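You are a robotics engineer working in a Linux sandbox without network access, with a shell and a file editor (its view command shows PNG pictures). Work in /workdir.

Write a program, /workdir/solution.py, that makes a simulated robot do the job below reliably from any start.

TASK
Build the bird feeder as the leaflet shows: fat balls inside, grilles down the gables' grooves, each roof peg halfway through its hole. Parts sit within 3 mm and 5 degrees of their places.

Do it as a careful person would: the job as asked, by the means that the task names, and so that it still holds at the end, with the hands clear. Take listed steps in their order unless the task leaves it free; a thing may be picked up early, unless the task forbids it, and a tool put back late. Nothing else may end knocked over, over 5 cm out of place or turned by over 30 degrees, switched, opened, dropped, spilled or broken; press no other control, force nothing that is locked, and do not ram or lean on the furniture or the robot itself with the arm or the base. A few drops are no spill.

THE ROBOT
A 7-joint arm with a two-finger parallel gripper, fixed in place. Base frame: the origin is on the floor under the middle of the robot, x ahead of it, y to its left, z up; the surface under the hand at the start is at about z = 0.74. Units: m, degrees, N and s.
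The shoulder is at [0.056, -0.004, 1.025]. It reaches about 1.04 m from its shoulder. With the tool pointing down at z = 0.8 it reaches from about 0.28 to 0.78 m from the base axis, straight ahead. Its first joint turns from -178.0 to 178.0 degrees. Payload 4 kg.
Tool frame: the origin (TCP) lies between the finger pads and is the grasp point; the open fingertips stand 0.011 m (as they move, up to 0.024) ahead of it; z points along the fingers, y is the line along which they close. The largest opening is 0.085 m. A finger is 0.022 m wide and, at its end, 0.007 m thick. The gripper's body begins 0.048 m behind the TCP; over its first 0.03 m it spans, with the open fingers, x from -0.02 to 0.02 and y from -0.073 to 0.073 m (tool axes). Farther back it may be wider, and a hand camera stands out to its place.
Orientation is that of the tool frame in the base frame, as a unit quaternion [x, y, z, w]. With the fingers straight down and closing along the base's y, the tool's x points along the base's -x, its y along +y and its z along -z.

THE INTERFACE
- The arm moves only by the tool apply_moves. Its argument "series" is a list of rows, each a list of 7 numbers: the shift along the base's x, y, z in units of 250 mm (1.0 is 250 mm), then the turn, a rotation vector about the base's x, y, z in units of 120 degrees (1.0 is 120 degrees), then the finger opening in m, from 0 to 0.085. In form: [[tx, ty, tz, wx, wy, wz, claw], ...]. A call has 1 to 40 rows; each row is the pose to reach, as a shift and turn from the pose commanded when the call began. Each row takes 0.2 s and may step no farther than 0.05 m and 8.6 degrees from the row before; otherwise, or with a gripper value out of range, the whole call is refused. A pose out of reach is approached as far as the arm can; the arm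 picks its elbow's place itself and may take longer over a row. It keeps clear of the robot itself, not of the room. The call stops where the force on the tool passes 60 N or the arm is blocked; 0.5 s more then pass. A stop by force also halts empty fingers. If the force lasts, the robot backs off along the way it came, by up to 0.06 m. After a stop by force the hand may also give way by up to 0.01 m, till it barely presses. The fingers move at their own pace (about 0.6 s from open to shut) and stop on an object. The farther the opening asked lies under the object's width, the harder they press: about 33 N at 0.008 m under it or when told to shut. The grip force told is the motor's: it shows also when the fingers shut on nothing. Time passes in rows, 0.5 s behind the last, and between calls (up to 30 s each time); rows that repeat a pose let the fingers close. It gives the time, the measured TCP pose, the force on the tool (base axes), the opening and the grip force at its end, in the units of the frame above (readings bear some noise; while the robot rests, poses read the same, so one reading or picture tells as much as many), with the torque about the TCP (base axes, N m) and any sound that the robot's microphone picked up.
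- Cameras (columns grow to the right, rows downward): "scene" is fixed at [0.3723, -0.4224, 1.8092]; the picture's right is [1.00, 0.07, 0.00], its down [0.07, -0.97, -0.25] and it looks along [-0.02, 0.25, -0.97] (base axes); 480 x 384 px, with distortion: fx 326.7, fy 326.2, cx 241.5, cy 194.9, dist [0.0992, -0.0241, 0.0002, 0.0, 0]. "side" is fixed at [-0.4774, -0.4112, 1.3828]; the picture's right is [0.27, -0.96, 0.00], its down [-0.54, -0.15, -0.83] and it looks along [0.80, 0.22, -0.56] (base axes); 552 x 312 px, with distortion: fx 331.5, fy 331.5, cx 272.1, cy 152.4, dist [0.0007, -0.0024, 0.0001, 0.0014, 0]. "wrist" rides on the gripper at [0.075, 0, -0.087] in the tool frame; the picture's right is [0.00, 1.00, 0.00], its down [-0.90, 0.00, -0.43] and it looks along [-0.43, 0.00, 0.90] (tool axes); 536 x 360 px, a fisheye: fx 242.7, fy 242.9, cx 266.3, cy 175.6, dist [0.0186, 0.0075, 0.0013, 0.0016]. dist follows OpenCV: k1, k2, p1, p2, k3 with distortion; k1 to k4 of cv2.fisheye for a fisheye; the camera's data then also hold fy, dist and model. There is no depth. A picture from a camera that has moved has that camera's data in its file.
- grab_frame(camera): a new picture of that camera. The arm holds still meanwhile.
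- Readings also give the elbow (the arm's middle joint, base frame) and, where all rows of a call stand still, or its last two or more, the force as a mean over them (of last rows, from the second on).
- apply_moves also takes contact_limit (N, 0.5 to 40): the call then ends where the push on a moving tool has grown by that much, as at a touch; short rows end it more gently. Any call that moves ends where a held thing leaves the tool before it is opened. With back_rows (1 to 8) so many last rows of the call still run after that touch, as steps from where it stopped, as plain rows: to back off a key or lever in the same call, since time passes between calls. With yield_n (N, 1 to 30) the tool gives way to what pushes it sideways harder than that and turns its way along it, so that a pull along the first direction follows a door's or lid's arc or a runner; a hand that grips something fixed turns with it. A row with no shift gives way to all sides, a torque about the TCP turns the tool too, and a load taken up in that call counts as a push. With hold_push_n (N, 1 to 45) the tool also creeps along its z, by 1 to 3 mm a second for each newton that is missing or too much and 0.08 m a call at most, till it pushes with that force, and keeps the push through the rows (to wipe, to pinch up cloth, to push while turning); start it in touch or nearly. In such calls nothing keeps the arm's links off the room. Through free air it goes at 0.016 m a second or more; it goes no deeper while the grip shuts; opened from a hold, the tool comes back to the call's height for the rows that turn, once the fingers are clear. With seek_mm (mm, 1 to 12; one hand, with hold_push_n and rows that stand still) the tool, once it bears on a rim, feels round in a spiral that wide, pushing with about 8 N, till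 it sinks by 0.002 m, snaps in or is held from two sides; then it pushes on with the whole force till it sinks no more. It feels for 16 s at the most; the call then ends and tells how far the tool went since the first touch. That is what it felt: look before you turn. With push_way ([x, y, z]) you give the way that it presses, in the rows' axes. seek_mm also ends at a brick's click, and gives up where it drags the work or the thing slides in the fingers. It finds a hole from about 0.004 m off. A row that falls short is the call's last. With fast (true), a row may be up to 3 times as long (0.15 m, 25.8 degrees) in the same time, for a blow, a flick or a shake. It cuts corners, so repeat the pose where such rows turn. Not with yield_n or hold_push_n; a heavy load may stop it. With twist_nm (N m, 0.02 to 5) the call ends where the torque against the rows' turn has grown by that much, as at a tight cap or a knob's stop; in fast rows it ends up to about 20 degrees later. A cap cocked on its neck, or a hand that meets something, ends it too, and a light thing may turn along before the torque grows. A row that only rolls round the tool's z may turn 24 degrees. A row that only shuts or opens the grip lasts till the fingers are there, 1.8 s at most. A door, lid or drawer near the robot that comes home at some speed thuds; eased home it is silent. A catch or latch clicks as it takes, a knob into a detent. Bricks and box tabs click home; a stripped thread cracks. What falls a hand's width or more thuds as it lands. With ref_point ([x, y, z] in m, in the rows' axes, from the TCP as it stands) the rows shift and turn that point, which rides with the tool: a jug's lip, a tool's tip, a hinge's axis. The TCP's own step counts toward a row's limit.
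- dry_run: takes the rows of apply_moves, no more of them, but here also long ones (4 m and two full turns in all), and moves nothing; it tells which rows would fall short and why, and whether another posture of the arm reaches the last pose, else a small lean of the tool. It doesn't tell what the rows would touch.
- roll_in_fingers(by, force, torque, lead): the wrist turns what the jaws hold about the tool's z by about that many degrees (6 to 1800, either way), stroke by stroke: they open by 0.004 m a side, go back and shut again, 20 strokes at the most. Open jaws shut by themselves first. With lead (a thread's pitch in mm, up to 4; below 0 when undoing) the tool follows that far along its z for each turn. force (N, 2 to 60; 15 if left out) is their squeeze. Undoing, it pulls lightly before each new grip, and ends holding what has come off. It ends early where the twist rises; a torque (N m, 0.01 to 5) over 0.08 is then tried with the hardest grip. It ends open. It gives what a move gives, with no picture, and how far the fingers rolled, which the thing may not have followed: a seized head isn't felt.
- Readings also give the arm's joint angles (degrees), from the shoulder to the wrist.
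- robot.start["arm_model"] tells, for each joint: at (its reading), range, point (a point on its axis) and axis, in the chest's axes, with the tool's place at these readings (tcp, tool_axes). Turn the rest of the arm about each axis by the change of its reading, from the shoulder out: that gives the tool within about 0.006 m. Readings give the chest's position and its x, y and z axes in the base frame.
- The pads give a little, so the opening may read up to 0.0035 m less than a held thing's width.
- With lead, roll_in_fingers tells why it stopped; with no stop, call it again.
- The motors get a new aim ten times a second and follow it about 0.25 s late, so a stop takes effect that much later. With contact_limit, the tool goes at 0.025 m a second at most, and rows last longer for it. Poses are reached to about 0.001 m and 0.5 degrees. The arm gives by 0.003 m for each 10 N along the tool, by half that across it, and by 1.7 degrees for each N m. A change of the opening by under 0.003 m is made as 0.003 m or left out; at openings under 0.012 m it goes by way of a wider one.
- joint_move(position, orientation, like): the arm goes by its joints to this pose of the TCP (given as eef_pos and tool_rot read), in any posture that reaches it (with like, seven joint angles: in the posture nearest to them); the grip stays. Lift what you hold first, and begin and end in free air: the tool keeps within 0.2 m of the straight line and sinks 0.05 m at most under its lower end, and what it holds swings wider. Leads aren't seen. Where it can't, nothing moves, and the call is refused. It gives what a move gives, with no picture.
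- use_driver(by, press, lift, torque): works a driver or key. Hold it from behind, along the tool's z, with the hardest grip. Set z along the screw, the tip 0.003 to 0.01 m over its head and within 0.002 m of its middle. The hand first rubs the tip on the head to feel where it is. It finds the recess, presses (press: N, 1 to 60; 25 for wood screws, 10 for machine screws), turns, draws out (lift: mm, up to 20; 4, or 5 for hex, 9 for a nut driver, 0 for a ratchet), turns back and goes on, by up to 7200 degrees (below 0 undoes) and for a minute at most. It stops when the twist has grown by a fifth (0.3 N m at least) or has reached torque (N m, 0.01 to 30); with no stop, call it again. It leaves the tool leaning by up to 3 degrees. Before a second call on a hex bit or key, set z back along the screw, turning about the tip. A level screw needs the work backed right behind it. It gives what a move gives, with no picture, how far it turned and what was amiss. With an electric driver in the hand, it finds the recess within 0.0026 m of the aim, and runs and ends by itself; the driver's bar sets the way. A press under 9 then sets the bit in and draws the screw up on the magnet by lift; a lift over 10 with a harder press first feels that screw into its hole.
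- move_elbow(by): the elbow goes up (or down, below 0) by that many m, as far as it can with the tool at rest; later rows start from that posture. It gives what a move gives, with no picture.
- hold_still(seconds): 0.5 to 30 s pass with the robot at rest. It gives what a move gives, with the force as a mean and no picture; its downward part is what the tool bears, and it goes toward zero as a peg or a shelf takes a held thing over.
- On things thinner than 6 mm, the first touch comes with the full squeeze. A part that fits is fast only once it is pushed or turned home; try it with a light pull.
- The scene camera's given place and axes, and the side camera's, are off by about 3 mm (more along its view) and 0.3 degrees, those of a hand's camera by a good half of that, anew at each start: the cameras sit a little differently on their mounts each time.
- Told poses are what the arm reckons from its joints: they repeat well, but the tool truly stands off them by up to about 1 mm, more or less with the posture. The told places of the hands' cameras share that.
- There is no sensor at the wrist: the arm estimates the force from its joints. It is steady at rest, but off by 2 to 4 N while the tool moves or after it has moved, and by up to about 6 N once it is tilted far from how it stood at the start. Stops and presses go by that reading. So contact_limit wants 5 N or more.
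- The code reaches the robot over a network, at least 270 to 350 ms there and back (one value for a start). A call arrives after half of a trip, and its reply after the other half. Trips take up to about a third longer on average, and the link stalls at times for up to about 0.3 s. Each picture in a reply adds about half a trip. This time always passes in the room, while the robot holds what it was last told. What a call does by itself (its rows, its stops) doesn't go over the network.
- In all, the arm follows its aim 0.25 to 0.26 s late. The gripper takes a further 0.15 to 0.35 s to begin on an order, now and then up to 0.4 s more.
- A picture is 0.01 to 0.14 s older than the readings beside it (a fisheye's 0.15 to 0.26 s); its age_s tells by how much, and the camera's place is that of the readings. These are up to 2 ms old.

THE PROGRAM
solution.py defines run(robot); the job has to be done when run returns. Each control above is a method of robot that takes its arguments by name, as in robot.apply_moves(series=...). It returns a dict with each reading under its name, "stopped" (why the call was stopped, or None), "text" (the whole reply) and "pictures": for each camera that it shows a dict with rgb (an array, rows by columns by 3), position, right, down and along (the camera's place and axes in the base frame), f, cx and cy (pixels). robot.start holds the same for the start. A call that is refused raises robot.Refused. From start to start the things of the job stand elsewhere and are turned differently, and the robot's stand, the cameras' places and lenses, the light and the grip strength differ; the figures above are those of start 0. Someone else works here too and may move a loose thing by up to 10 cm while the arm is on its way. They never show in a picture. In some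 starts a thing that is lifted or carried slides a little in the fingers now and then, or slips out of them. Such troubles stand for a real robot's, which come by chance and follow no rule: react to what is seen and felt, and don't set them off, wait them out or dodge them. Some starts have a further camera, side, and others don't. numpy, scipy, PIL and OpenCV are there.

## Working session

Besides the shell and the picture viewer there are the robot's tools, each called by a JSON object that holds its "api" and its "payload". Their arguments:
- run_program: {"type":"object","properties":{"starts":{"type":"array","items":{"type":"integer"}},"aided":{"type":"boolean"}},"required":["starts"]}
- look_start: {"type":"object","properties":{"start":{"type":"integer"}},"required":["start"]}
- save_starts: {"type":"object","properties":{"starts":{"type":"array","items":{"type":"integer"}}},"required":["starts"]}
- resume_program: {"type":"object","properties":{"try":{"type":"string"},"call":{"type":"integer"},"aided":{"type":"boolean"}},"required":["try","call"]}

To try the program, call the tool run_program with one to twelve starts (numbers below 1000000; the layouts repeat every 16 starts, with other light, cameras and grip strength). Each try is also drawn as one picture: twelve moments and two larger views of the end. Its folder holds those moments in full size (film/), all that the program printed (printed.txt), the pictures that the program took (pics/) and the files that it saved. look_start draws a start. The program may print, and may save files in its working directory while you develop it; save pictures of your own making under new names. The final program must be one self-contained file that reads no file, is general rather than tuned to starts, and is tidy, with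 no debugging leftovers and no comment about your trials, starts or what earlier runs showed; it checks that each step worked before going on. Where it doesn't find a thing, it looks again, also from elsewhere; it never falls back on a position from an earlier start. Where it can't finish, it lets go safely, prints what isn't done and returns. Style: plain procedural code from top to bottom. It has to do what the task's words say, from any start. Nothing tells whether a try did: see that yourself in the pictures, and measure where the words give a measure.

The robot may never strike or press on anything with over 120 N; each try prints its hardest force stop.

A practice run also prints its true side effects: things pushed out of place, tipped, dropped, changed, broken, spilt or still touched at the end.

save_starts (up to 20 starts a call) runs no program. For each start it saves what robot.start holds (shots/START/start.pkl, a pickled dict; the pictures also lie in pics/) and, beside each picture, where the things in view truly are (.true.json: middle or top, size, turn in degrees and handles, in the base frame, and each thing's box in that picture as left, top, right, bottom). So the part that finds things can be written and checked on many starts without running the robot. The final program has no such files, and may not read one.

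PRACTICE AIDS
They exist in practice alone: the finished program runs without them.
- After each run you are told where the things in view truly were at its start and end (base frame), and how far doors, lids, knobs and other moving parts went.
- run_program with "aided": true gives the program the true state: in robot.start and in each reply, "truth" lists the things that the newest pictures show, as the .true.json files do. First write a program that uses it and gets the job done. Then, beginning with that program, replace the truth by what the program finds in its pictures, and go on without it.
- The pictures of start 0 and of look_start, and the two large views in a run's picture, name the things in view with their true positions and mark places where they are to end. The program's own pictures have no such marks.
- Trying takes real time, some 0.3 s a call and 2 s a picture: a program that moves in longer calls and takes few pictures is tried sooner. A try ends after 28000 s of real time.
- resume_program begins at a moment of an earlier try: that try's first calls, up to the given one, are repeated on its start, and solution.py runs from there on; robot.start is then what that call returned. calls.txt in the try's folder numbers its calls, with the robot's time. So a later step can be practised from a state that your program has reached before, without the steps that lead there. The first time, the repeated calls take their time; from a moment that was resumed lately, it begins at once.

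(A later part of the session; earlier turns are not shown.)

```bash
cd /workdir; cat src/a_geometry.py src/b_models.py
```

```text
"""Builds the bird feeder in the leaflet's order, guided by the wrist camera.

Lengths are in mm, angles in degrees, poses are 4 x 4 matrices. Work is done in the bench frame:
its origin is the middle of the feeder floor's top, x runs along the floor and y toward the leaflet.
"""
from itertools import islice, product
from types import SimpleNamespace as Record

import cv2
import numpy as np
from numpy.linalg import inv, norm
from scipy.spatial import ConvexHull
from scipy.spatial.transform import Rotation

X, Y, Z = np.eye(3)
TABLE, BOARD = -36.0, -24.0
S = Record()


# ---------------------------------------------------------------- poses and solids

def shift(x=0.0, y=0.0, z=0.0):
    T = np.eye(4)
    T[:3, 3] = x, y, z
    return T


def turn(x=0.0, y=0.0, z=0.0):
    T = np.eye(4)
    T[:3, :3] = cv2.Rodrigues(np.radians([x, y, z]))[0]
    return T


def apply(T, points):
    return np.asarray(points, float) @ T[:3, :3].T + T[:3, 3]


def turn_between(A, B):
    return Rotation.from_matrix(B[:3, :3] @ A[:3, :3].T).as_rotvec(degrees=True)


def nudge(T, step):
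    """T shifted by step[:3] and turned about its own origin by the rotation vector step[3:]."""
    moved = turn(*step[3:]) @ T
    moved[:3, 3] = T[:3, 3] + step[:3]
    return moved


def difference(A, B):
    return np.r_[B[:3, 3] - A[:3, 3], turn_between(A, B)]


def bearing(vector):
    return np.degrees(np.arctan2(vector[1], vector[0]))


def wrap(angle):
    return (angle + 180) % 360 - 180


def box(x0, x1, y0, y1, z0, z1):
    return np.array(list(product((x0, x1), (y0, y1), (z0, z1))), float)


def ring(centre, radius, u=X, v=Y, count=24):
    a = np.arange(count)[:, None] * 2 * np.pi / count
    return np.array(centre, float) + radius * (np.cos(a) * u + np.sin(a) * v)


def sphere(radius, count):
    k = np.arange(count) + 0.5
    z, a = 1 - 2 * k / count, 2.39996 * k
    return radius * np.c_[np.sqrt(1 - z * z) * np.cos(a), np.sqrt(1 - z * z) * np.sin(a), z]


def planes_of(points):
    return np.unique(ConvexHull(points).equations.round(5), axis=0)


def depth_in(planes, points):
    return -(points @ planes[:, :3].T + planes[:, 3]).max(axis=1)


def line(a, b, side, other):
    """Samples along an edge: place, direction and the normals of the two faces that meet there."""
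    a, b = np.array(a, float), np.array(b, float)
    length = norm(b - a)
    count = int(max(1, round(0.8 * length ** 0.7)))
    share = (np.arange(count)[:, None] + 1) / (count + 1)
    return np.c_[a + share * (b - a), np.tile(np.r_[(b - a) / length, side, other], (count, 1))]


def mark(corners, normal):
    """The rim of a hole or pocket in a flat face."""
    return np.vstack([line(a, b, normal, normal) for a, b in zip(corners, np.roll(corners, 1, axis=0))])


def rectangle(x0, x1, y0, y1, z):
    return np.array([(x0, y0, z), (x1, y0, z), (x1, y1, z), (x0, y1, z)], float)


def shape(solids, marks=()):
    """A rigid thing made of convex solids, with the edges by which a camera sees it."""
    planes = [planes_of(points) for points in solids]
    edges = list(marks)
    for k, points in enumerate(solids):
        hull = ConvexHull(points)
        normals = hull.equations[:, :3]
        for face, corner in product(range(len(normals)), range(3)):
            other = hull.neighbors[face, corner]
            if other > face and normals[face] @ normals[other] < 0.9999:
                samples = line(*points[np.delete(hull.simplices[face], corner)], normals[face], normals[other])
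                for inside in planes[:k] + planes[k + 1:]:
                    samples = samples[depth_in(inside, samples[:, :3]) < -0.2]
                edges.append(samples)
    points = np.vstack(solids)
    return Record(solids=solids, planes=planes, edges=np.vstack(edges), points=points)


def placed(T, solids):
    return [apply(T, points) for points in solids]


DIRECTIONS = np.vstack([sphere(1, 120), np.eye(3), -np.eye(3)])


def obstacle_set(solids):
    ways = np.vstack([DIRECTIONS] + [planes_of(points)[:, :3] for points in solids if len(points) < 20])
    ways = -np.unique(ways.round(3), axis=0)
    points, starts = np.vstack(solids), np.cumsum([0] + [len(points) for points in solids[:-1]])
    return Record(points=points, starts=starts, ways=ways, near=np.minimum.reduceat(points @ ways.T, starts))


def clearance(T, solids, obstacles):
    """A lower bound of the distance between solids carried at T and a set of obstacles."""
    points, starts = apply(T, np.vstack(solids)), np.cumsum([0] + [len(points) for points in solids[:-1]])
    axes = T[:3, :3].T
    own = np.vstack([axes, np.cross(axes[:, None], np.eye(3)).reshape(9, 3)])
    own = own[norm(own, axis=1) > 0.05]
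    own = np.vstack([own, -own]) / np.tile(norm(own, axis=1), 2)[:, None]
    near = np.hstack([obstacles.near, np.minimum.reduceat(obstacles.points @ own.T, obstacles.starts)])
    far = np.maximum.reduceat(points @ np.vstack([obstacles.ways, own]).T, starts)
    return (near[:, None] - far).max(axis=2).min()


# ---------------------------------------------------------------- the kit and the gripper

def floor_shape():
    solids, marks = [box(-160, 160, -80, 80, -24, 0)], []
    for sx, sy in product((-1, 1), (-1, 1)):
        solids.append(box(86 * sx, 106.6 * sx, 55 * sy, 77 * sy, 0, 24))
    for x in (-88, 88):
        marks.append(mark(rectangle(x - 8.5, x + 8.5, -20.5, 20.5, 0), Z))
    for x, radius in ((-132, 21), (-52, 13), (0, 13), (52, 13), (132, 21)):
        marks.append(mark(ring((x, 0, 0), radius, count=16), Z))
    return shape(solids, marks)


def gable_shape():
    """Origin between the shoulders, grooves toward +x."""
    body = np.vstack([box(-7.9, 7.9, -44.7, 44.7, 0, 91.9), rectangle(-7.9, 7.9, -12, 12, 109.4)])
    crown = np.vstack([box(-7.9, 7.9, -11.7, 11.7, 109.4, 140), rectangle(-7.9, 7.9, -9.7, 9.7, 142)])
    marks = [mark(ring((8 * s, 0, 125), 5.4, Y, Z, 12), s * X) for s in (-1, 1)]
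    marks += [line((8, y, 0), (8, y, 96), X, X) for y in (-34, -28, 28, 34)]
    return shape([body, crown, box(-7.9, 7.9, -19.8, 19.8, -17, 0)], marks)


def grille_shape():
    frame = np.array([(-76, 2, -32), (76, 2, -32), (76, 2, 32), (-76, 2, 32)], float)
    marks = [mark(frame, Y), mark(frame * (1, -1, 1), -Y)]
    for x, side, face in product(np.arange(-4.5, 5) * 13.82, (-1.2, 1.2), (-Y, Y)):
        marks.append(line((x + side, 0, -32), (x + side, 0, 32), face, face)[1::3])
    return shape([box(-84, 84, -2, 2, -40, 40)], marks)


def rod_shape(length):
    return shape([np.vstack([ring((x, 0, 0), 5, Y, Z) for x in (-length / 2, length / 2)])])


def cup_shape():
    return shape([np.vstack([ring((0, 0, z), 20) for z in (-15, 15)])], [mark(ring((0, 0, 15), 17, count=16), Z)])


def roof_shape():
    """Origin in the middle of the ridge's top."""
    shell = np.vstack([rectangle(-112, 112, -21.4, 21.4, 0), box(-112, 112, -72, 72, -38, -30.3)])
    windows = [mark(rectangle(x - 9, x + 9, -13, 13, 0), Z) for x in (-88, 88)]
    return shape([shell, box(-34.5, 34.5, -8.5, 8.5, 0, 17.7)], windows)


def fingertip(opening):
    """How far the fingertips stand ahead of the TCP."""
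    return np.sqrt(57.15 ** 2 - (opening / 2 - 5.2) ** 2) - 32.7


def finger_solids(opening):
    half, tip = opening / 2, fingertip(opening)
    knuckle = 63 + 10 * opening / 85
    links = np.vstack([box(-18, 18, half + 3, half + 20, tip - 50, tip - 40),
                       box(-18, 18, 22, knuckle, -97, -55 + opening / 4)])
    finger = [box(-11, 11, half, half + 7, tip - 38, tip), box(-11, 11, half, half + 13.5, tip - 45, tip - 7), links]
    return finger + [points * (1, -1, 1) for points in finger]


PALM = [box(-19, 19, -42, 42, -107, -50), box(-52, -30, -17, 17, -126, -87),
        np.vstack([ring((0, 0, z), 39, count=12) for z in (-107, -240)]),
        np.vstack([ring((0, 0, z), radius, count=12) for z, radius in ((-240, 50), (-280, 64), (-340, 64), (-375, 35))])]
CAMERA = [np.array([(x, y, z) for x, z in ((77, -115), (99, -105), (88, -82), (64, -93)) for y in (-14, 14)], float),
          np.array([(x, y, z) for x, z in ((30, -115), (30, -131), (77, -115), (70, -100)) for y in (-14, 14)], float),
          box(35, 80, -46, 46, -174, -144)]


def hand_solids(opening):
    return finger_solids(opening) + PALM + CAMERA


def facing(heading, lean=0.0, roll=0.0):
    """Fingers down, the camera looking toward heading; lean swings the fingers that way, roll to the side."""
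    return turn(z=heading) @ turn(x=roll, y=-lean) @ turn(y=180)


def grasp(point, width, depth, lean, cost=0.0, heading=180, side=np.eye(4)):
    """A tool pose in a part's frame, with the fingertips so deep beyond a point."""
    tool = shift(*point) @ side @ facing(heading, lean) @ shift(z=depth - fingertip(width))
    return Record(tool=tool, width=width, cost=cost)


def pinches(form, width, side, points, depths, cost=10):
    """Holds from all round that close on some points, along the y axis of side, and keep the hand off the part."""
    own, hand = obstacle_set(form.solids), hand_solids(width + 6)
    holds = [grasp(point, width, depth, lean, cost + 3 * (depths[0] - depth), heading, side)
             for point, depth, lean, heading in product(points, depths, range(0, 360, 15), (0, 180))]
    return [hold for hold in holds if clearance(hold.tool, hand, own) > 1]


def corner_depth(depth, lean):
    """How deep the fingertips may go at a lean so that their lower corners go no deeper than a depth."""
    return (depth - 11 * abs(np.sin(np.radians(lean)))) / np.cos(np.radians(lean))


def tipped(tilts, sides=(0,), yaws=(0,)):
    return [turn(z=yaw) @ turn(y=tilt) @ turn(z=side) for yaw, tilt, side in product(yaws, tilts, sides)]


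def kind_of(name, form, colour, **more):
    """What is known of a kind of part.

    Finding: rests, period and levels are how it may lie; slack is how far a first guess may be off; twins are poses
    that look nearly the same.
    Handling: spins are turns that leave it the same; entry is how far before its seat it first meets its neighbours;
    rack is what holds it on the board. To be taken anew it is moved by one of its grasps or regrasps, and set down
    in_rack or on a free spot in one of its stands."""
    kind = Record(name=name, shape=form, colour=colour, hulls=form.solids, rests=[np.eye(4)], period=180,
                  levels=(TABLE, BOARD, 0), twins=[], filling=None, round_about="", spins=[np.eye(4), turn(z=180)],
                  reach=420, rack=[], squeeze=9, gape=16, tip=np.zeros(3), lead_in=None, short=0,
                  regrasps=[], in_rack=[np.eye(4)], stands=[np.eye(4)],
                  sides=((180, 15), (300, 5)), play=(1, 0.7, 1, 0.25, 1.2, 0.3), sliding=(4, 0.5, 4, 0.4, 6, 0.4))
    vars(kind).update(more)
    kind.hull_planes = [planes_of(points) for points in kind.hulls]
    return kind


def rod_kind(name, length, rail, depths, **more):
    hull = np.vstack([ring((x, 0, 0), 5.2, Y, Z, 8) for x in (-length / 2, length / 2)])
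    rolls = product((0, 180), (0, -4, 4, -8, 8, -12, 12, -17, 17, -24, 24, -34, 34))
    return kind_of(name, rod_shape(length), "pale", hulls=[hull], round_about="x", levels=(TABLE, BOARD, -14, 0),
                   slack=(4, 2, 2, 0, 1, 3), spins=[turn(x=x) @ turn(z=z) for z, x in rolls],
                   rack=[box(x - 3, x + 3, -15, 15, -15, -2) for x in (-rail, rail)],
                   grasps=[grasp((0, 0, 0), 10, depth, lean, 8 * k) for k, depth in enumerate(depths)
                           for lean in (0, -12, 12, -22, 22)],
                   regrasps=[grasp((x * length, 0, 0), 10, corner_depth(3.2, lean), lean, 60 * abs(x) + abs(lean))
                             for x in (-0.4, -0.2, 0, 0.2, 0.4) for lean in (0, -15, 15)]
                   + [grasp((0, y, 0), length, 3.2, 0, 30, side=turn(z=90)) for y in (0, -8, 8) if length < 80],
                   **more)


def cup_kind(name, colour, filling):
    hull = np.vstack([ring((0, 0, z), 20.4, count=12) for z in (-15, 15)])
    return kind_of(name, cup_shape(), colour, hulls=[hull], filling=filling, round_about="z", period=1,
                   rests=tipped((0, 35, 90)), slack=(4, 4, 3, 15, 15, 0),
                   twins=[turn(x=180)] + [turn(*a * way) for a in (45, 95) for way in ring((0, 0, 0), 1, count=6)],
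                   spins=[turn(z=z) for z in range(0, 360, 12)], entry=5, short=5, play=(0.1, 0.3, 0.1, 0.1, 0.1, 0.1),
                   grasps=[grasp((0, 0, z), 40, 10, lean, z) for z in (5, 9) for lean in (0, -25, -38, -52, -60, 25, 40, 56)],
                   regrasps=pinches(cup_shape(), 40, np.eye(4), [(0, 0, 0)], (9, 4))[::2]
                   + [grasp((0, 0, 0), 30, 8, 0, 30, side=turn(x=90))],
                   stands=tipped((0, 180)) + tipped((90,), yaws=(180, 270, 0, 90)))


FLOOR = kind_of("floor", floor_shape(), "orange", levels=(BOARD,), slack=(6, 6, 1, 0.1, 0.1, 2))
GABLE = kind_of("gable", gable_shape(), "green", levels=(BOARD,), slack=(6, 8, 2, 1, 1, 6), spins=[np.eye(4)],
                stands=tipped((0,), yaws=(0, 90)) + tipped((90,), (0, 90, 180, 270), (0, 180, 270)),
                regrasps=pinches(gable_shape(), 24, np.eye(4), [(0, 0, 124)], (6, 3))
                + pinches(gable_shape(), 40, np.eye(4), [(0, 0, -13)], (6, 3), 25)
                + pinches(gable_shape(), 16, turn(z=90), [(0, 0, 128), *product([0], (-32, 32), (30, 60, 85))], (12,), 20),
                rack=[box(-30, 30, -36, 36, -18, 0)], entry=17, tip=-17 * Z, sides=((180, 15), (360, 0)),
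                grasps=[grasp((0, 0, 128), 24, 13, lean, 0, heading) for heading in (0, 180)
                        for lean in (0, -15, 15, 24, 32, 40)]
                + [grasp((0, 0, 121), 24, corner_depth(6.5, 90 - abs(lean)), lean, 20, heading) for heading in (0, 180)
                   for lean in (-90, -75, -58, -46, -34, 34, 46, 58, 75, 90)]
                + [grasp((0, 28 * side, 82), 16, 12, -side * way * lean, 25, 90 * way)
                   for side, way, lean in product((-1, 1), (-1, 1), (20, 34, 46, 58))])
BALL = kind_of("fat ball", shape([sphere(24.7, 150)]), "pale", hulls=[sphere(25.6, 40)], round_about="xyz",
               period=1, levels=(TABLE, BOARD, -19, 0), slack=(3, 3, 3, 0, 0, 0), reach=560, squeeze=5, entry=38,
               play=(0.2, 0.5, 0.2, 0, 0, 0), sliding=(4, 0.5, 4, 0, 0, 0),
               spins=[turn(z=z) @ turn(x=x, y=y)
                      for z, x, y in product(range(0, 360, 15), (0, -12, 12, -24, 24), (0, -12, 12, -24, 24, -36, 36))],
               grasps=[grasp((0, 0, 0), 49, 10, 0)])
PERCH = rod_kind("perch", 200, 70, (7, 3.5), entry=12,
                 lead_in=Record(corner=(100, 0, -5), tilt=3, margin=2.0, push=0.9, depth=7, wiggle=0))
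PEG = rod_kind("roof peg", 56, 18, (4.5, 3.2), entry=15, short=21, tip=28 * X, sides=((200, 15), (290, 5)),
               play=(0.7, 0.5, 0.15, 0.1, 0.2, 0.3), sliding=(3, 0.5, 0.15, 0.1, 0.2, 0.3))
SEED_CUP = cup_kind("sunflower seed cup", "red", "dark")
NUT_CUP = cup_kind("peanut cup", "yellow", "nutty")
GRILLE = kind_of("grille", grille_shape(), "grey", levels=(BOARD,), slack=(14, 4, 1, 1, 1, 2), entry=110, tip=-40 * Z,
                 twins=[shift(13.82 * k) for k in (-4, -3, -2, -1, 1, 2, 3, 4)]
                 + [shift(z=13) @ turn(y=y) for y in (-10, 10)],
                 spins=[np.eye(4), turn(x=180), turn(y=180), turn(z=180)],
                 rack=[box(x - 13, x + 13, -11, 11, -40, -14) for x in (-80, 80)],
                 in_rack=[np.eye(4)] + [shift(80) @ turn(z=yaw) @ shift(x, 19.5, -13.7) @ turn(x=64)
                                        for yaw in (0, 90, 180, 270) for x in (-30, 30)], stands=[],
                 sides=((180, 15), (270, 25)), play=(0, 0.7, 0, 0.25, 0, 0.3), sliding=None,
                 lead_in=Record(corner=(-84, 0, -40), tilt=8, margin=7.5, push=1.5, depth=20, wiggle=1.6),
                 grasps=[grasp((28, 0, 36), 4, 22, lean) for lean in (0, 10)],
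                 regrasps=[grasp((x, 0, 36), 4, 10, lean, 10 + abs(x) / 2) for x in range(-50, 51, 25)
                           for lean in (0, -22, 22, -45, 45)]
                 + [grasp((x, 0, 0), 80, corner_depth(2.5, lean), lean, 20 + abs(x) + abs(lean), side=turn(x=90))
                    for x in (-20, 0, 20) for lean in (0, -18, 18, -32, 32)])
ROOF = kind_of("roof", roof_shape(), "red", levels=(BOARD,), slack=(8, 8, 2, 2, 2, 5), entry=33,
               grasps=[grasp((0, 0, 9), 17, 7 - abs(lean) / 5, lean) for lean in (0, -12, 12)], stands=[],
               regrasps=[grasp((0, 0, 9), 17, corner_depth(7, lean), lean, 20) for lean in (-40, -25, 25, 40)])

LEAFLET = [(GABLE, shift(-88)), (GABLE, shift(88) @ turn(z=180)),
           (BALL, shift(0, 0, 21)), (BALL, shift(-52, 0, 21)), (BALL, shift(52, 0, 21)),
           (PERCH, shift(0, 66, 17)), (PERCH, shift(0, -66, 17)),
           (SEED_CUP, shift(-132, 0, 5)), (NUT_CUP, shift(132, 0, 5)),
           (GRILLE, shift(0, 31, 40)), (GRILLE, shift(0, -31, 40)),
           (ROOF, shift(0, 0, 118)), (PEG, shift(-88, 0, 125)), (PEG, shift(88, 0, 125) @ turn(z=180))]
```

```bash
cd /workdir; cat src/c_sight.py
```

```text
# ---------------------------------------------------------------- pictures

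MOUNT = shift(75, 0, -87.35) @ turn(y=-25.5) @ turn(z=90)


def make_view(picture, opening):
    base = shift(*1000 * np.array(picture["position"]))
    base[:3, :3] = Rotation.from_matrix(np.c_[picture["right"], picture["down"], picture["along"]]).as_matrix()
    rgb = cv2.GaussianBlur(picture["rgb"].astype(np.float32), (0, 0), 0.7)
    return Record(base=base, lens=picture, rgb=rgb, opening=opening, on_wrist=picture["model"] == "fisheye", maps={})


def camera_of(view):
    return inv(S.bench) @ view.base @ (S.mount_error if view.on_wrist else np.eye(4))


def tool_of(view):
    return inv(S.bench) @ view.base @ inv(MOUNT)


def project(view, points):
    """Pixels of points, and which of them lie in the picture."""
    x, y, z = np.moveaxis(apply(inv(camera_of(view)), points), -1, 0)
    lens, k = view.lens, view.lens["dist"]
    radius = np.hypot(x, y) + 1e-9
    angle = np.minimum(np.arctan2(radius, z), 1.4)
    if view.on_wrist:
        scale = angle * np.polyval([k[3], k[2], k[1], k[0], 1], angle ** 2) / radius
    else:
        scale = np.tan(angle) * np.polyval([k[4], k[1], k[0], 1], np.tan(angle) ** 2) / radius
    pixels = np.stack([lens["f"] * x * scale + lens["cx"], lens["fy"] * y * scale + lens["cy"]], axis=-1)
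    height, width = view.rgb.shape[:2]
    inside = ((pixels > 3) & (pixels < (width - 4, height - 4))).all(axis=-1)
    return pixels, inside & (angle < (1.03 if view.on_wrist else 0.8))


def sample(image, pixels):
    pixels = pixels.astype(np.float32)
    return cv2.remap(image, pixels[..., 0], pixels[..., 1], cv2.INTER_LINEAR)


def moved_planes(T, planes):
    return [p @ inv(T) for p in planes]


def hand_planes(view):
    if not view.on_wrist:
        return []
    if "hand" not in view.maps:
        view.maps["hand"] = [planes_of(points) for points in finger_solids(view.opening) + PALM[:1]]
    return moved_planes(tool_of(view), view.maps["hand"])


def hidden(points, eye, blockers, grow):
    """Which points a convex blocker, grown by so many mm, hides from the eye."""
    if not blockers or not len(points):
        return np.zeros(len(points), bool)
    planes, starts = np.vstack(blockers), np.cumsum([0] + [len(p) for p in blockers[:-1]])
    rate = (points - eye) @ planes[:, :3].T + 1e-9
    crossing = (grow - planes[:, :3] @ eye - planes[:, 3]) / rate
    enter = np.maximum.reduceat(np.where(rate < 0, crossing, 0), starts, axis=1)
    leave = np.minimum.reduceat(np.where(rate > 0, crossing, 1), starts, axis=1)
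    return (np.maximum(enter, 0) < np.minimum(leave, 1)).any(axis=1)


def ramp(value, low, high):
    return np.clip((value - low) / (high - low), 0, 1)


def colour_map(view, colour):
    """How well each pixel fits a colour, from 0 to 1, with the board's grey as white."""
    if colour not in view.maps:
        red, green, blue = np.log(cv2.GaussianBlur(view.rgb, (0, 0), 0.6) / S.white + 0.03).transpose(2, 0, 1)
        warm, sallow = red - green, 2 * green - red - blue
        view.maps[colour] = {
            "green": lambda: ramp(warm - 0.1 * ramp(green, -1.0, -1.6), -0.08, -0.22),
            "red": lambda: ramp(sallow, -0.25, -0.55),
            "yellow": lambda: ramp(sallow, 0.22, 0.55) * ramp(warm, -0.08, 0.0),
            "nutty": lambda: ramp(warm, 0.25, 0.38) * ramp(abs(sallow), 0.4, 0.22),
            "dark": lambda: ramp(green, -0.5, -0.9) * ramp(abs(sallow), 0.6, 0.35),
            "orange": lambda: ramp(warm, 0.2, 0.32) * ramp(abs(sallow), 0.35, 0.22),
            "pale": lambda: (ramp(sallow, 0.03, 0.09) * ramp(sallow, 0.45, 0.3) * ramp(warm, 0.02, 0.08)
                             * ramp(warm, 0.38, 0.28) * ramp(green, -1.6, -1.1)),
            "grey": lambda: ramp(np.hypot(warm, green - blue), 0.35, 0.15),
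            "mesh": lambda: cv2.GaussianBlur(ramp(abs(green - cv2.GaussianBlur(green, (0, 0), 2.5)), 0.01, 0.06)
                                             * cv2.erode(colour_map(view, "grey"), np.ones((5, 5))), (0, 0), 1.5),
        }[colour]().astype(np.float32)
    return view.maps[colour]


def visible_edges(kind, T, view, others):
    """Edge samples that a view shows of a part at T, in the part's frame, and which are on its outline."""
    eye = camera_of(view)[:3, 3]
    own_eye, edges = apply(inv(T), eye), kind.shape.edges
    sight = (own_eye - edges[:, :3]) / norm(own_eye - edges[:, :3], axis=1)[:, None]
    one, two = (sight * edges[:, 6:9]).sum(axis=1), (sight * edges[:, 9:12]).sum(axis=1)
    bend = (edges[:, 6:9] * edges[:, 9:12]).sum(axis=1)
    outline = one * two < 0
    crease = (np.minimum(one, two) > 0.08) & ((bend < 0.87) | (bend > 0.99999))
    keep = (outline | crease) & (abs((sight * edges[:, 3:6]).sum(axis=1)) < 0.995)
    edges, outline = edges[keep], outline[keep]
    points = apply(T, edges[:, :3])
    keep = project(view, points)[1] & ~hidden(edges[:, :3], own_eye, kind.shape.planes, -0.3)
    keep &= ~hidden(points, eye, hand_planes(view), 0.8) & ~hidden(points, eye, others, -0.5)
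    return edges[keep], outline[keep]


def match_edges(kind, T, view, edges, outline, width):
    """For each sample: its place, its pixels per mm across the edge, the offset seen and the trust in it."""
    points, R = apply(T, edges[:, :3]), T[:3, :3]
    pixels = project(view, points)[0]
    slopes = np.stack([project(view, points + 0.1 * axis)[0] - pixels for axis in np.eye(3)], axis=2) / 0.1
    along = np.einsum("nij,nj->ni", slopes, edges[:, 3:6] @ R.T)
    along /= norm(along, axis=1)[:, None] + 1e-9
    across = np.c_[along[:, 1], -along[:, 0]]
    gain = np.einsum("nij,ni->nj", slopes, across)
    outward = np.where((gain * ((edges[:, 6:9] + edges[:, 9:12]) @ R.T)).sum(axis=1) < 0, -1, 1)[:, None]
    across, gain = across * outward, gain * outward
    steps = np.arange(-2 * width - 3, 2 * width + 3.1, 0.5)
    strip = pixels[:, None] + steps[None, :, None] * across[:, None]
    profile = sum(sample(view.rgb, strip + k * along[:, None]) for k in (-1.5, 0, 1.5)) / 3
    tint = sample(colour_map(view, kind.colour), strip)
    deeper = sample(colour_map(view, kind.colour), strip[:, :-8] - 2 * across[:, None])
    contrast = norm(profile[:, 2:] - profile[:, :-2], axis=2)[:, 2:-2] / S.white.mean()
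    before, here, after = contrast[:, :-2], contrast[:, 1:-1], contrast[:, 2:]
    peak = (here > before) & (here >= after)
    offset = steps[4:-4] + peak * 0.25 * (before - after) / np.minimum(before - 2 * here + after, -1e-9)
    inner, outer = np.maximum(tint[:, :-8], deeper), tint[:, 8:]
    fitting = np.where(outline[:, None] & (kind.colour != "grey"), inner * (1 - 0.6 * outer), np.maximum(inner, outer))
    trust = peak * here ** 2 / (here ** 2 + 0.04 ** 2) * (0.1 + 0.9 * fitting) * np.exp(-(offset / width) ** 2 / 4)
    best = (trust * np.sqrt(here) * np.exp(-(offset / width) ** 2 / 4)).argmax(axis=1)
    index = np.arange(len(best))
    return points, gain, offset[index, best], trust[index, best]


def fit(kind, T, views, spread, frame=None, others=(), widths=(5, 3.5, 2.5, 1.7, 1.2, 0.9, 0.9)):
    """Moves a part's pose until its edges lie on those in the views.

    spread is how far it may be off along and about the axes of frame. Gives the pose and the share of edges seen."""
    frame = shift(*T[:3, 3]) if frame is None else frame
    total, support, shown = np.zeros(6), 0.0, []
    for step, width in enumerate(widths):
        if step % 3 == 0:
            shown = [(view, *visible_edges(kind, T, view, list(others))) for view in views]
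        matches = [match_edges(kind, T, *entry, width) for entry in shown if len(entry[1])]
        if sum(len(m[0]) for m in matches) < 6:
            return T, 0.0
        points, gain, offset, trust = (np.concatenate(column) for column in zip(*matches))
        gain = gain @ frame[:3, :3]
        rows = np.c_[gain, np.radians(np.cross(apply(inv(frame), points), gain))]
        weight = trust * min(1.0, 100 / len(trust)) / max(1.0, width / 2) ** 2
        stiffness = 1 / np.square(spread)
        change = np.linalg.solve((rows.T * weight) @ rows + np.diag(stiffness),
                                 (rows.T * weight) @ offset - stiffness * total)
        total += change
        T = frame @ shift(*change[:3]) @ turn(*change[3:]) @ inv(frame) @ T
        support = trust.sum() / (len(trust) + 5)
    return T, support


def calibrate(kind, T, views):
    """Fits the floor's pose and the wrist camera's true seat together; each view may be a little off by itself."""
    total, stiffness = np.zeros(12), 1 / np.square([9, 9, 9, 0.1, 0.1, 3, 1.5, 1.5, 2, 0.2, 0.2, 0.2])
    scatter = np.diag(1 / np.square([0.3, 0.3, 0.3, 0.06, 0.06, 0.06]))
    for width in (4, 3, 2, 1.5, 1, 1, 0.8, 0.8):
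        normal, pull = np.diag(stiffness), -stiffness * total
        for view in views:
            edges, outline = visible_edges(kind, T, view, [])
            if len(edges) < 30:
                continue
            points, gain, offset, trust = match_edges(kind, T, view, edges, outline, width)
            camera = camera_of(view)
            turned = gain @ camera[:3, :3]
            rows = np.c_[gain, np.radians(np.cross(points - T[:3, 3], gain)),
                         -turned, -np.radians(np.cross(apply(inv(camera), points), turned))]
            square, side = (rows.T * trust) @ rows, (rows.T * trust) @ offset
            slack = square[:, 6:] @ inv(square[6:, 6:] + scatter)
            normal, pull = normal + square - slack @ square[6:], pull + side - slack @ side[6:]
        change = np.linalg.solve(normal, pull)
        total += change
        T = nudge(T, change[:6])
        S.mount_error = S.mount_error @ shift(*change[6:9]) @ turn(*change[9:])
    return T


def without(view, image, solids):
    """A copy of an image with the solids' pixels set to 0."""
    image = image.copy()
    for points in solids:
        pixels, inside = project(view, (points[:, None] + points[::1 + len(points) // 16]).reshape(-1, 3) / 2)
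        if inside.any():
            cv2.fillConvexPoly(image, cv2.convexHull(pixels.round().astype(np.int32)), 0)
    return image


def clear_of_hand(view):
    """1 where a picture shows the room, 0 where it shows the gripper."""
    if "clear" not in view.maps:
        hand = placed(tool_of(view), finger_solids(view.opening) + PALM[:1]) if view.on_wrist else []
        view.maps["clear"] = without(view, np.ones(view.rgb.shape[:2], np.float32), hand)
    return view.maps["clear"]


def from_above(views, images, xs, ys, z):
    """The mean of the views' images over a level grid, and how many views see each cell."""
    gx, gy = np.meshgrid(xs, ys)
    total, count = 0.0, 0.0
    for view, image in zip(views, images):
        pixels, inside = project(view, np.dstack([gx, gy, np.full(gx.shape, z)]))
        weight = inside * sample(clear_of_hand(view), pixels)
        total, count = total + weight * sample(image, pixels), count + weight
    return (total / (count + 1e-6)).astype(np.float32), count


def floor_guesses(views):
    """Likely poses of the wooden floor on its grey board, seen in the base frame, the best first."""
    xs, ys = np.arange(-300, 1100, 5.0), np.arange(-900, 900, 5.0)
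    u, v = np.meshgrid(np.arange(-300, 301, 5), np.arange(-300, 301, 5))
    tones = [np.log((view.rgb[..., 1] + 8) / (view.rgb[..., 2] + 8)) for view in views]
    tone, count = from_above(views, [np.clip(t - np.median(t), -0.4, 0.4) for t in tones], xs, ys, -8)
    guesses = []
    for yaw in range(0, 180, 3):
        x, y = apply(turn(z=-yaw), np.c_[u.ravel(), v.ravel(), np.zeros(u.size)]).T[:2].reshape(2, *u.shape)
        wood = (abs(x) < 156) & (abs(y) < 76)
        rim = (abs(x) < 200) & (abs(y) < 120) & ((abs(x) > 168) | (abs(y) > 88))
        score = cv2.filter2D(tone, -1, (wood / wood.sum() - rim / rim.sum()).astype(np.float32)) * (count > 0.5)
        row, column = np.unravel_index(score.argmax(), score.shape)
        away = bearing((xs[column], ys[row])) - 90
        guesses.append((score.max(), shift(xs[column], ys[row]) @ turn(z=away + wrap(2 * (yaw - away)) / 2)))
    return [T for _, T in sorted(guesses, key=lambda guess: -guess[0])]


def board_white(view, floor):
    """The board's colour, read along the floor's near side."""
    points = [(x, y, BOARD) for x in range(-190, 150, 6) for y in range(-125, -94, 6)]
    pixels, inside = project(view, apply(floor, points))
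    inside &= sample(clear_of_hand(view), pixels[None])[0] > 0.5
    return np.median(sample(view.rgb, pixels[None])[0][inside], axis=0) if inside.sum() > 40 else None


def probes(kind, R):
    """Points just inside and just beside the outline that a part turned by R shows from above, with their weights."""
    corners = apply(R, kind.shape.points)
    low, high = corners.min(axis=0), corners.max(axis=0)
    points = np.random.default_rng(0).uniform(low - (12, 12, 0), high + (12, 12, 0), (30000, 3))
    depth = np.max([depth_in(planes, points) for planes in moved_planes(R, kind.shape.planes)], axis=0)
    outline = ConvexHull(corners[:, :2]).equations
    beyond = (points[:, :2] @ outline[:, :2].T + outline[:, 2]).max(axis=1)
    inside = points[(depth > 1) & (beyond > -12)][:60]
    beside = points[(beyond > 4) & (depth > -12) & (points[:, 2] > low[2] + min(0.5 * (high[2] - low[2]), 70) - 20)][:60]
    weights = np.r_[np.full(len(inside), 1 / len(inside)), np.full(len(beside), -0.8 / len(beside))]
    return np.vstack([inside, beside]), weights


def likely_places(kind, views, known, fallen):
    """Resting poses at which the views show the part's colour inside it and not around it, the best first."""
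    cell, pad = 4, 44
    xs, ys = np.arange(-440.0, kind.reach, cell), np.arange(-290.0, 270 if fallen else 150, cell)
    levels = sorted({TABLE, BOARD, 0, *kind.levels}) if fallen else kind.levels
    colour = "mesh" if kind.colour == "grey" else kind.colour
    images = [without(view, colour_map(view, colour), known) for view in views]
    layers, poses = {}, []
    best, choice = np.zeros((len(ys), len(xs)), np.float32), np.zeros((len(ys), len(xs)), int)
    for rest in kind.rests:
        points, weights = probes(kind, rest)
        lowest, reach = apply(rest, kind.shape.points)[:, 2].min(), norm(points[:, :2], axis=1).max()
        yaws = np.arange(0, kind.period, max(3, 360 / reach)) if rest[2, 2] == 1 else np.arange(0, 360, max(6, 360 / reach))
        for yaw, level in product(yaws, levels):
            poses.append(shift(z=level - lowest) @ turn(z=yaw) @ rest)
            score = np.zeros_like(best)
            cells = np.round(apply(poses[-1] @ inv(rest), points) / cell).astype(int)
            for (i, j, k), weight in zip(cells, weights.astype(np.float32)):
                if k not in layers:
                    mean, count = from_above(views, images, xs, ys, k * cell)
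                    layers[k] = np.pad(mean * count / (count + 0.5), pad + 2)
                score += weight * layers[k][pad + 2 + j:, pad + 2 + i:][:len(ys), :len(xs)]
            score[np.outer(abs(ys) < 80, abs(xs) < 160) & (level < 0)] = 0
            choice[score > best] = len(poses) - 1
            best = np.maximum(best, score)
    places = []
    while len(places) < 7 and best.max() > 0.08:
        row, column = np.unravel_index(best.argmax(), best.shape)
        places.append((best.max(), shift(xs[column], ys[row]) @ poses[choice[row, column]]))
        cv2.circle(best, (int(column), int(row)), 6, 0, -1)
    return places


GRILLE_LINES = np.array([(x, 0, z, *Z) for x in np.arange(-4.5, 5) * 13.82 for z in (-18, 0, 18)]
                        + [(x, 0, z, *Z * (1 if abs(x) < 84 else -1)) for x in (-96, -80, 80, 96) for z in (-27, -9, 9, 27)]
                        + [(x, 0, z, *X * 1.5) for x in np.linspace(-72, 72, 8) for z in (-36, 36)])


def skin_of(kind, count=120):
    """Points spread evenly over a part's surface, each with its normal."""
    hulls = [ConvexHull(points) for points in kind.shape.solids]
    corners = np.vstack([hull.points[hull.simplices] for hull in hulls])
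    normals = np.vstack([hull.equations[:, :3] for hull in hulls])
    areas = norm(np.cross(corners[:, 1] - corners[:, 0], corners[:, 2] - corners[:, 0]), axis=1).cumsum()
    faces = np.searchsorted(areas, (np.arange(count) + 0.5) / count * areas[-1])
    points = np.einsum("nk,nki->ni", np.random.default_rng(0).dirichlet((1, 1, 1), count), corners[faces])
    outside = np.max([depth_in(planes, points + normals[faces]) for planes in kind.shape.planes], axis=0) < 0
    return np.c_[points, normals[faces]][outside]


def line_field(view):
    """For each pixel, how the lines near it run, as a vector at twice their angle."""
    tone = cv2.GaussianBlur(np.log(view.rgb + 12), (0, 0), 0.5)
    gx, gy = cv2.Sobel(tone, -1, 1, 0) / 8, cv2.Sobel(tone, -1, 0, 1) / 8
    field = np.dstack([(gy * gy - gx * gx).sum(axis=2), -2 * (gx * gy).sum(axis=2)])
    return cv2.GaussianBlur(field / ((gx * gx + gy * gy).sum(axis=2)[..., None] + 0.05 ** 2), (0, 0), 3.5)


def agreement(kind, skin, poses, views, images):
    """For many poses at once: how well a part's outline covers its colour, or a grille's bars lie along lines."""
    R, total = poses[:, :3, :3].transpose(0, 2, 1), 0.0
    points, ways = skin[:, :3] @ R + poses[:, None, :3, 3], skin[:, 3:] @ R
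    for view, image in zip(views, images):
        sight, (pixels, inside) = camera_of(view)[:3, 3] - points, project(view, points)
        distance, seen = norm(sight, axis=2), sample(image, pixels)
        if kind is GRILLE:
            u, v = np.moveaxis(project(view, points + ways)[0] - pixels, 2, 0)
            seen = (seen[..., 0] * (u * u - v * v) + seen[..., 1] * 2 * u * v) / (u * u + v * v + 1e-9)
            weight = ramp(abs((sight * R[:, None, 1]).sum(axis=2)) / distance, 0, 0.5) * skin[:, 3:].sum(axis=1)
        else:
            weight = np.maximum(0, (sight * ways).sum(axis=2)) / distance * (300 / np.maximum(distance, 230)) ** 2
        total = total + (weight * inside * seen).mean(axis=1)
    return total / len(views)


def fallen_places(kind, views, known, near):
    """Poses in any attitude round a place that agree with the views, the best first: the fittest of many are bred."""
    random, count = np.random.default_rng(S.searches), 30000
    skin, corners = GRILLE_LINES if kind is GRILLE else skin_of(kind), kind.shape.points[::1 + len(kind.shape.points) // 30]
    images = [line_field(view) if kind is GRILLE else colour_map(view, kind.colour) - 0.4 for view in views]
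    images = [(without(view, image, known).T * clear_of_hand(view).T).T.copy() for view, image in zip(views, images)]
    turns = (Rotation.from_rotvec(np.outer(random.uniform(0, 2 * np.pi, count), Z))
             * Rotation.create_group("O")[random.integers(24, size=count)]
             * Rotation.from_rotvec(random.normal(size=(count, 3)) * random.uniform(0, 0.5, (count, 1))))
    feet = np.c_[near[:2] + 65 * random.normal(size=(count, 2)), random.uniform(-30, 5, count)]
    for step in np.geomspace(1, 0.09, 17):
        poses = np.tile(np.eye(4), (len(feet), 1, 1))
        poses[:, :3, :3] = turns.as_matrix()
        poses[:, :3, 3] = feet - poses[:, :3, :3] @ corners.mean(axis=0) * (1, 1, 0)
        poses[:, 2, 3] = feet[:, 2].clip(TABLE, 60) - (corners @ poses[:, 2, :3].T).min(axis=0)
        scores = agreement(kind, skin, poses, views, images)
        best = np.argsort(-scores)[:200] if step == 1 else np.arange(0, len(scores), 16) + scores.reshape(-1, 16).argmax(axis=1)
        parents = np.repeat(best, 16)
        changes = step * random.normal(size=(len(parents), 6)) * (random.uniform(size=(len(parents), 6)) < 0.6)
        changes[::16] = 0
        turns, feet = turns[parents] * Rotation.from_rotvec(0.35 * changes[:, 3:]), feet[parents] + 16 * changes[:, :3]
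    places = []
    for k in best[np.argsort(-scores[best])]:
        points = apply(poses[k], corners)
        if scores[k] > 0 and all(norm(points[:, None] - apply(T, corners), axis=2).min(axis=1).max() > 20 for _, T in places):
            places.append((scores[k], poses[k]))
    return places[:7]


def clutter(views, points):
    """How far all views show outlines at some points, from 0 to 1: a sign that an unknown thing stands there."""
    seen = []
    for view in views:
        if "busy" not in view.maps:
            tone = cv2.GaussianBlur(np.log(view.rgb + 10), (0, 0), 1.0)
            slope = norm(np.dstack([cv2.Sobel(tone, -1, 1, 0), cv2.Sobel(tone, -1, 0, 1)]), axis=2) / 8
            view.maps["busy"] = cv2.GaussianBlur(cv2.dilate(ramp(slope, 0.06, 0.16), np.ones((9, 9))), (0, 0), 4)
        seen.append(sample(view.maps["busy"], project(view, points)[0][None])[0])
    return np.min(seen, axis=0).mean()


def cup_agreement(kind, T, views, others):
    """How well the views show a cup's colour on its wall and bottom, and its seeds in its mouth."""
    disc = np.vstack([ring((0, 0, 0), r, count=r) for r in (5, 11)])
    wall = np.vstack([ring((0, 0, z), 20, count=14) for z in (-9, 0, 9)])
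    points = apply(T, np.vstack([disc + 12 * Z, disc - 15 * Z, wall]))
    normals = np.vstack([0 * disc + Z, 0 * disc - Z, wall * (0.05, 0.05, 0)]) @ T[:3, :3].T
    mouth, total, weight = np.arange(len(points)) < len(disc), 0.0, 0.1
    for view in views:
        eye, (pixels, inside) = camera_of(view)[:3, 3], project(view, points)
        square = ramp(((eye - points) * normals).sum(axis=1) / norm(eye - points, axis=1), 0.25, 1)
        square *= inside & ~hidden(points, eye, hand_planes(view) + list(others), 0)
        seen = [sample(colour_map(view, colour), pixels[None])[0] for colour in (kind.filling, kind.colour)]
        total, weight = total + square @ np.where(mouth, *seen), weight + square.sum()
    return total / weight


def rail_agreement(T, views, others):
    """How clearly the views show a grille's top rail to end at both its ends and not before: its bars look like posts."""
    xs, scores = np.arange(-86, 87, 2), []
    for view in views:
        eye = camera_of(view)[:3, 3]
        side = apply(inv(T), eye)[1] / norm(eye - T[:3, 3])
        points = apply(T, xs[:, None] * X + ((0, 2 * np.sign(side), 36) if abs(side) > 0.25 else (0, 0, 40)))
        pixels, shown = project(view, points)
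        shown &= ~hidden(points, eye, hand_planes(view) + list(others), 0)
        colours = np.log(sample(view.rgb, pixels[None])[0] + 10)
        jump = norm(colours[2:] - colours[:-2], axis=1) * shown[2:] * shown[:-2]
        jump = jump / (jump + 0.1)
        scores.append(jump[0] + jump[-1] - jump[2:9].max() - jump[-9:-2].max())
    return ramp(np.mean(scores), -1, 0.4)


def grooves_forward(T, views, others):
    """A gable's pose, turned so that +x is the face on which the views show grooves."""
    evidence = 0.0
    for (sign, pose), view in product(((1, T), (-1, T @ turn(z=180))), views):
        edges, outline = visible_edges(GABLE, pose, view, others)
        sight = (inv(pose) @ camera_of(view))[:3, 3] - edges[:, :3]
        grooves = (edges[:, 6] + edges[:, 9] > 1.99) & (edges[:, 2] < 100) & (sight[:, 0] > 0.28 * norm(sight, axis=1))
        if grooves.any():
            evidence += sign * (match_edges(GABLE, pose, view, edges[grooves], outline[grooves], 1.2)[3] - 0.38).sum()
    note('grooves', np.round(evidence, 2))
    return T if evidence > -2 else T @ turn(z=180)


def best_fit(kind, T, views, others, slack, frame=None, tries=8, twins=()):
    """The best of many fits begun around T. slack is how far it may be off, in the axes of frame or its own."""
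    random, best = np.random.default_rng(1), (T, -1.0)
    for round_ in range(2):
        centre = best[0]
        own = centre if frame is None else frame
        steps = [np.zeros(6)] + list(random.normal(size=(tries - 1, 6)) * slack / (1 + round_))
        starts = [own @ shift(*step[:3]) @ turn(*step[3:]) @ inv(own) @ centre for step in steps]
        for start in starts + [centre @ twin for twin in twins]:
            pose, support = fit(kind, start, views, np.add(slack, 0.02), start if frame is None else frame, others)
            support *= cup_agreement(kind, pose, views, others) if kind.filling else 1
            support *= rail_agreement(pose, views, others) if kind is GRILLE else 1
            if support > best[1]:
                best = pose, support
    return best
```

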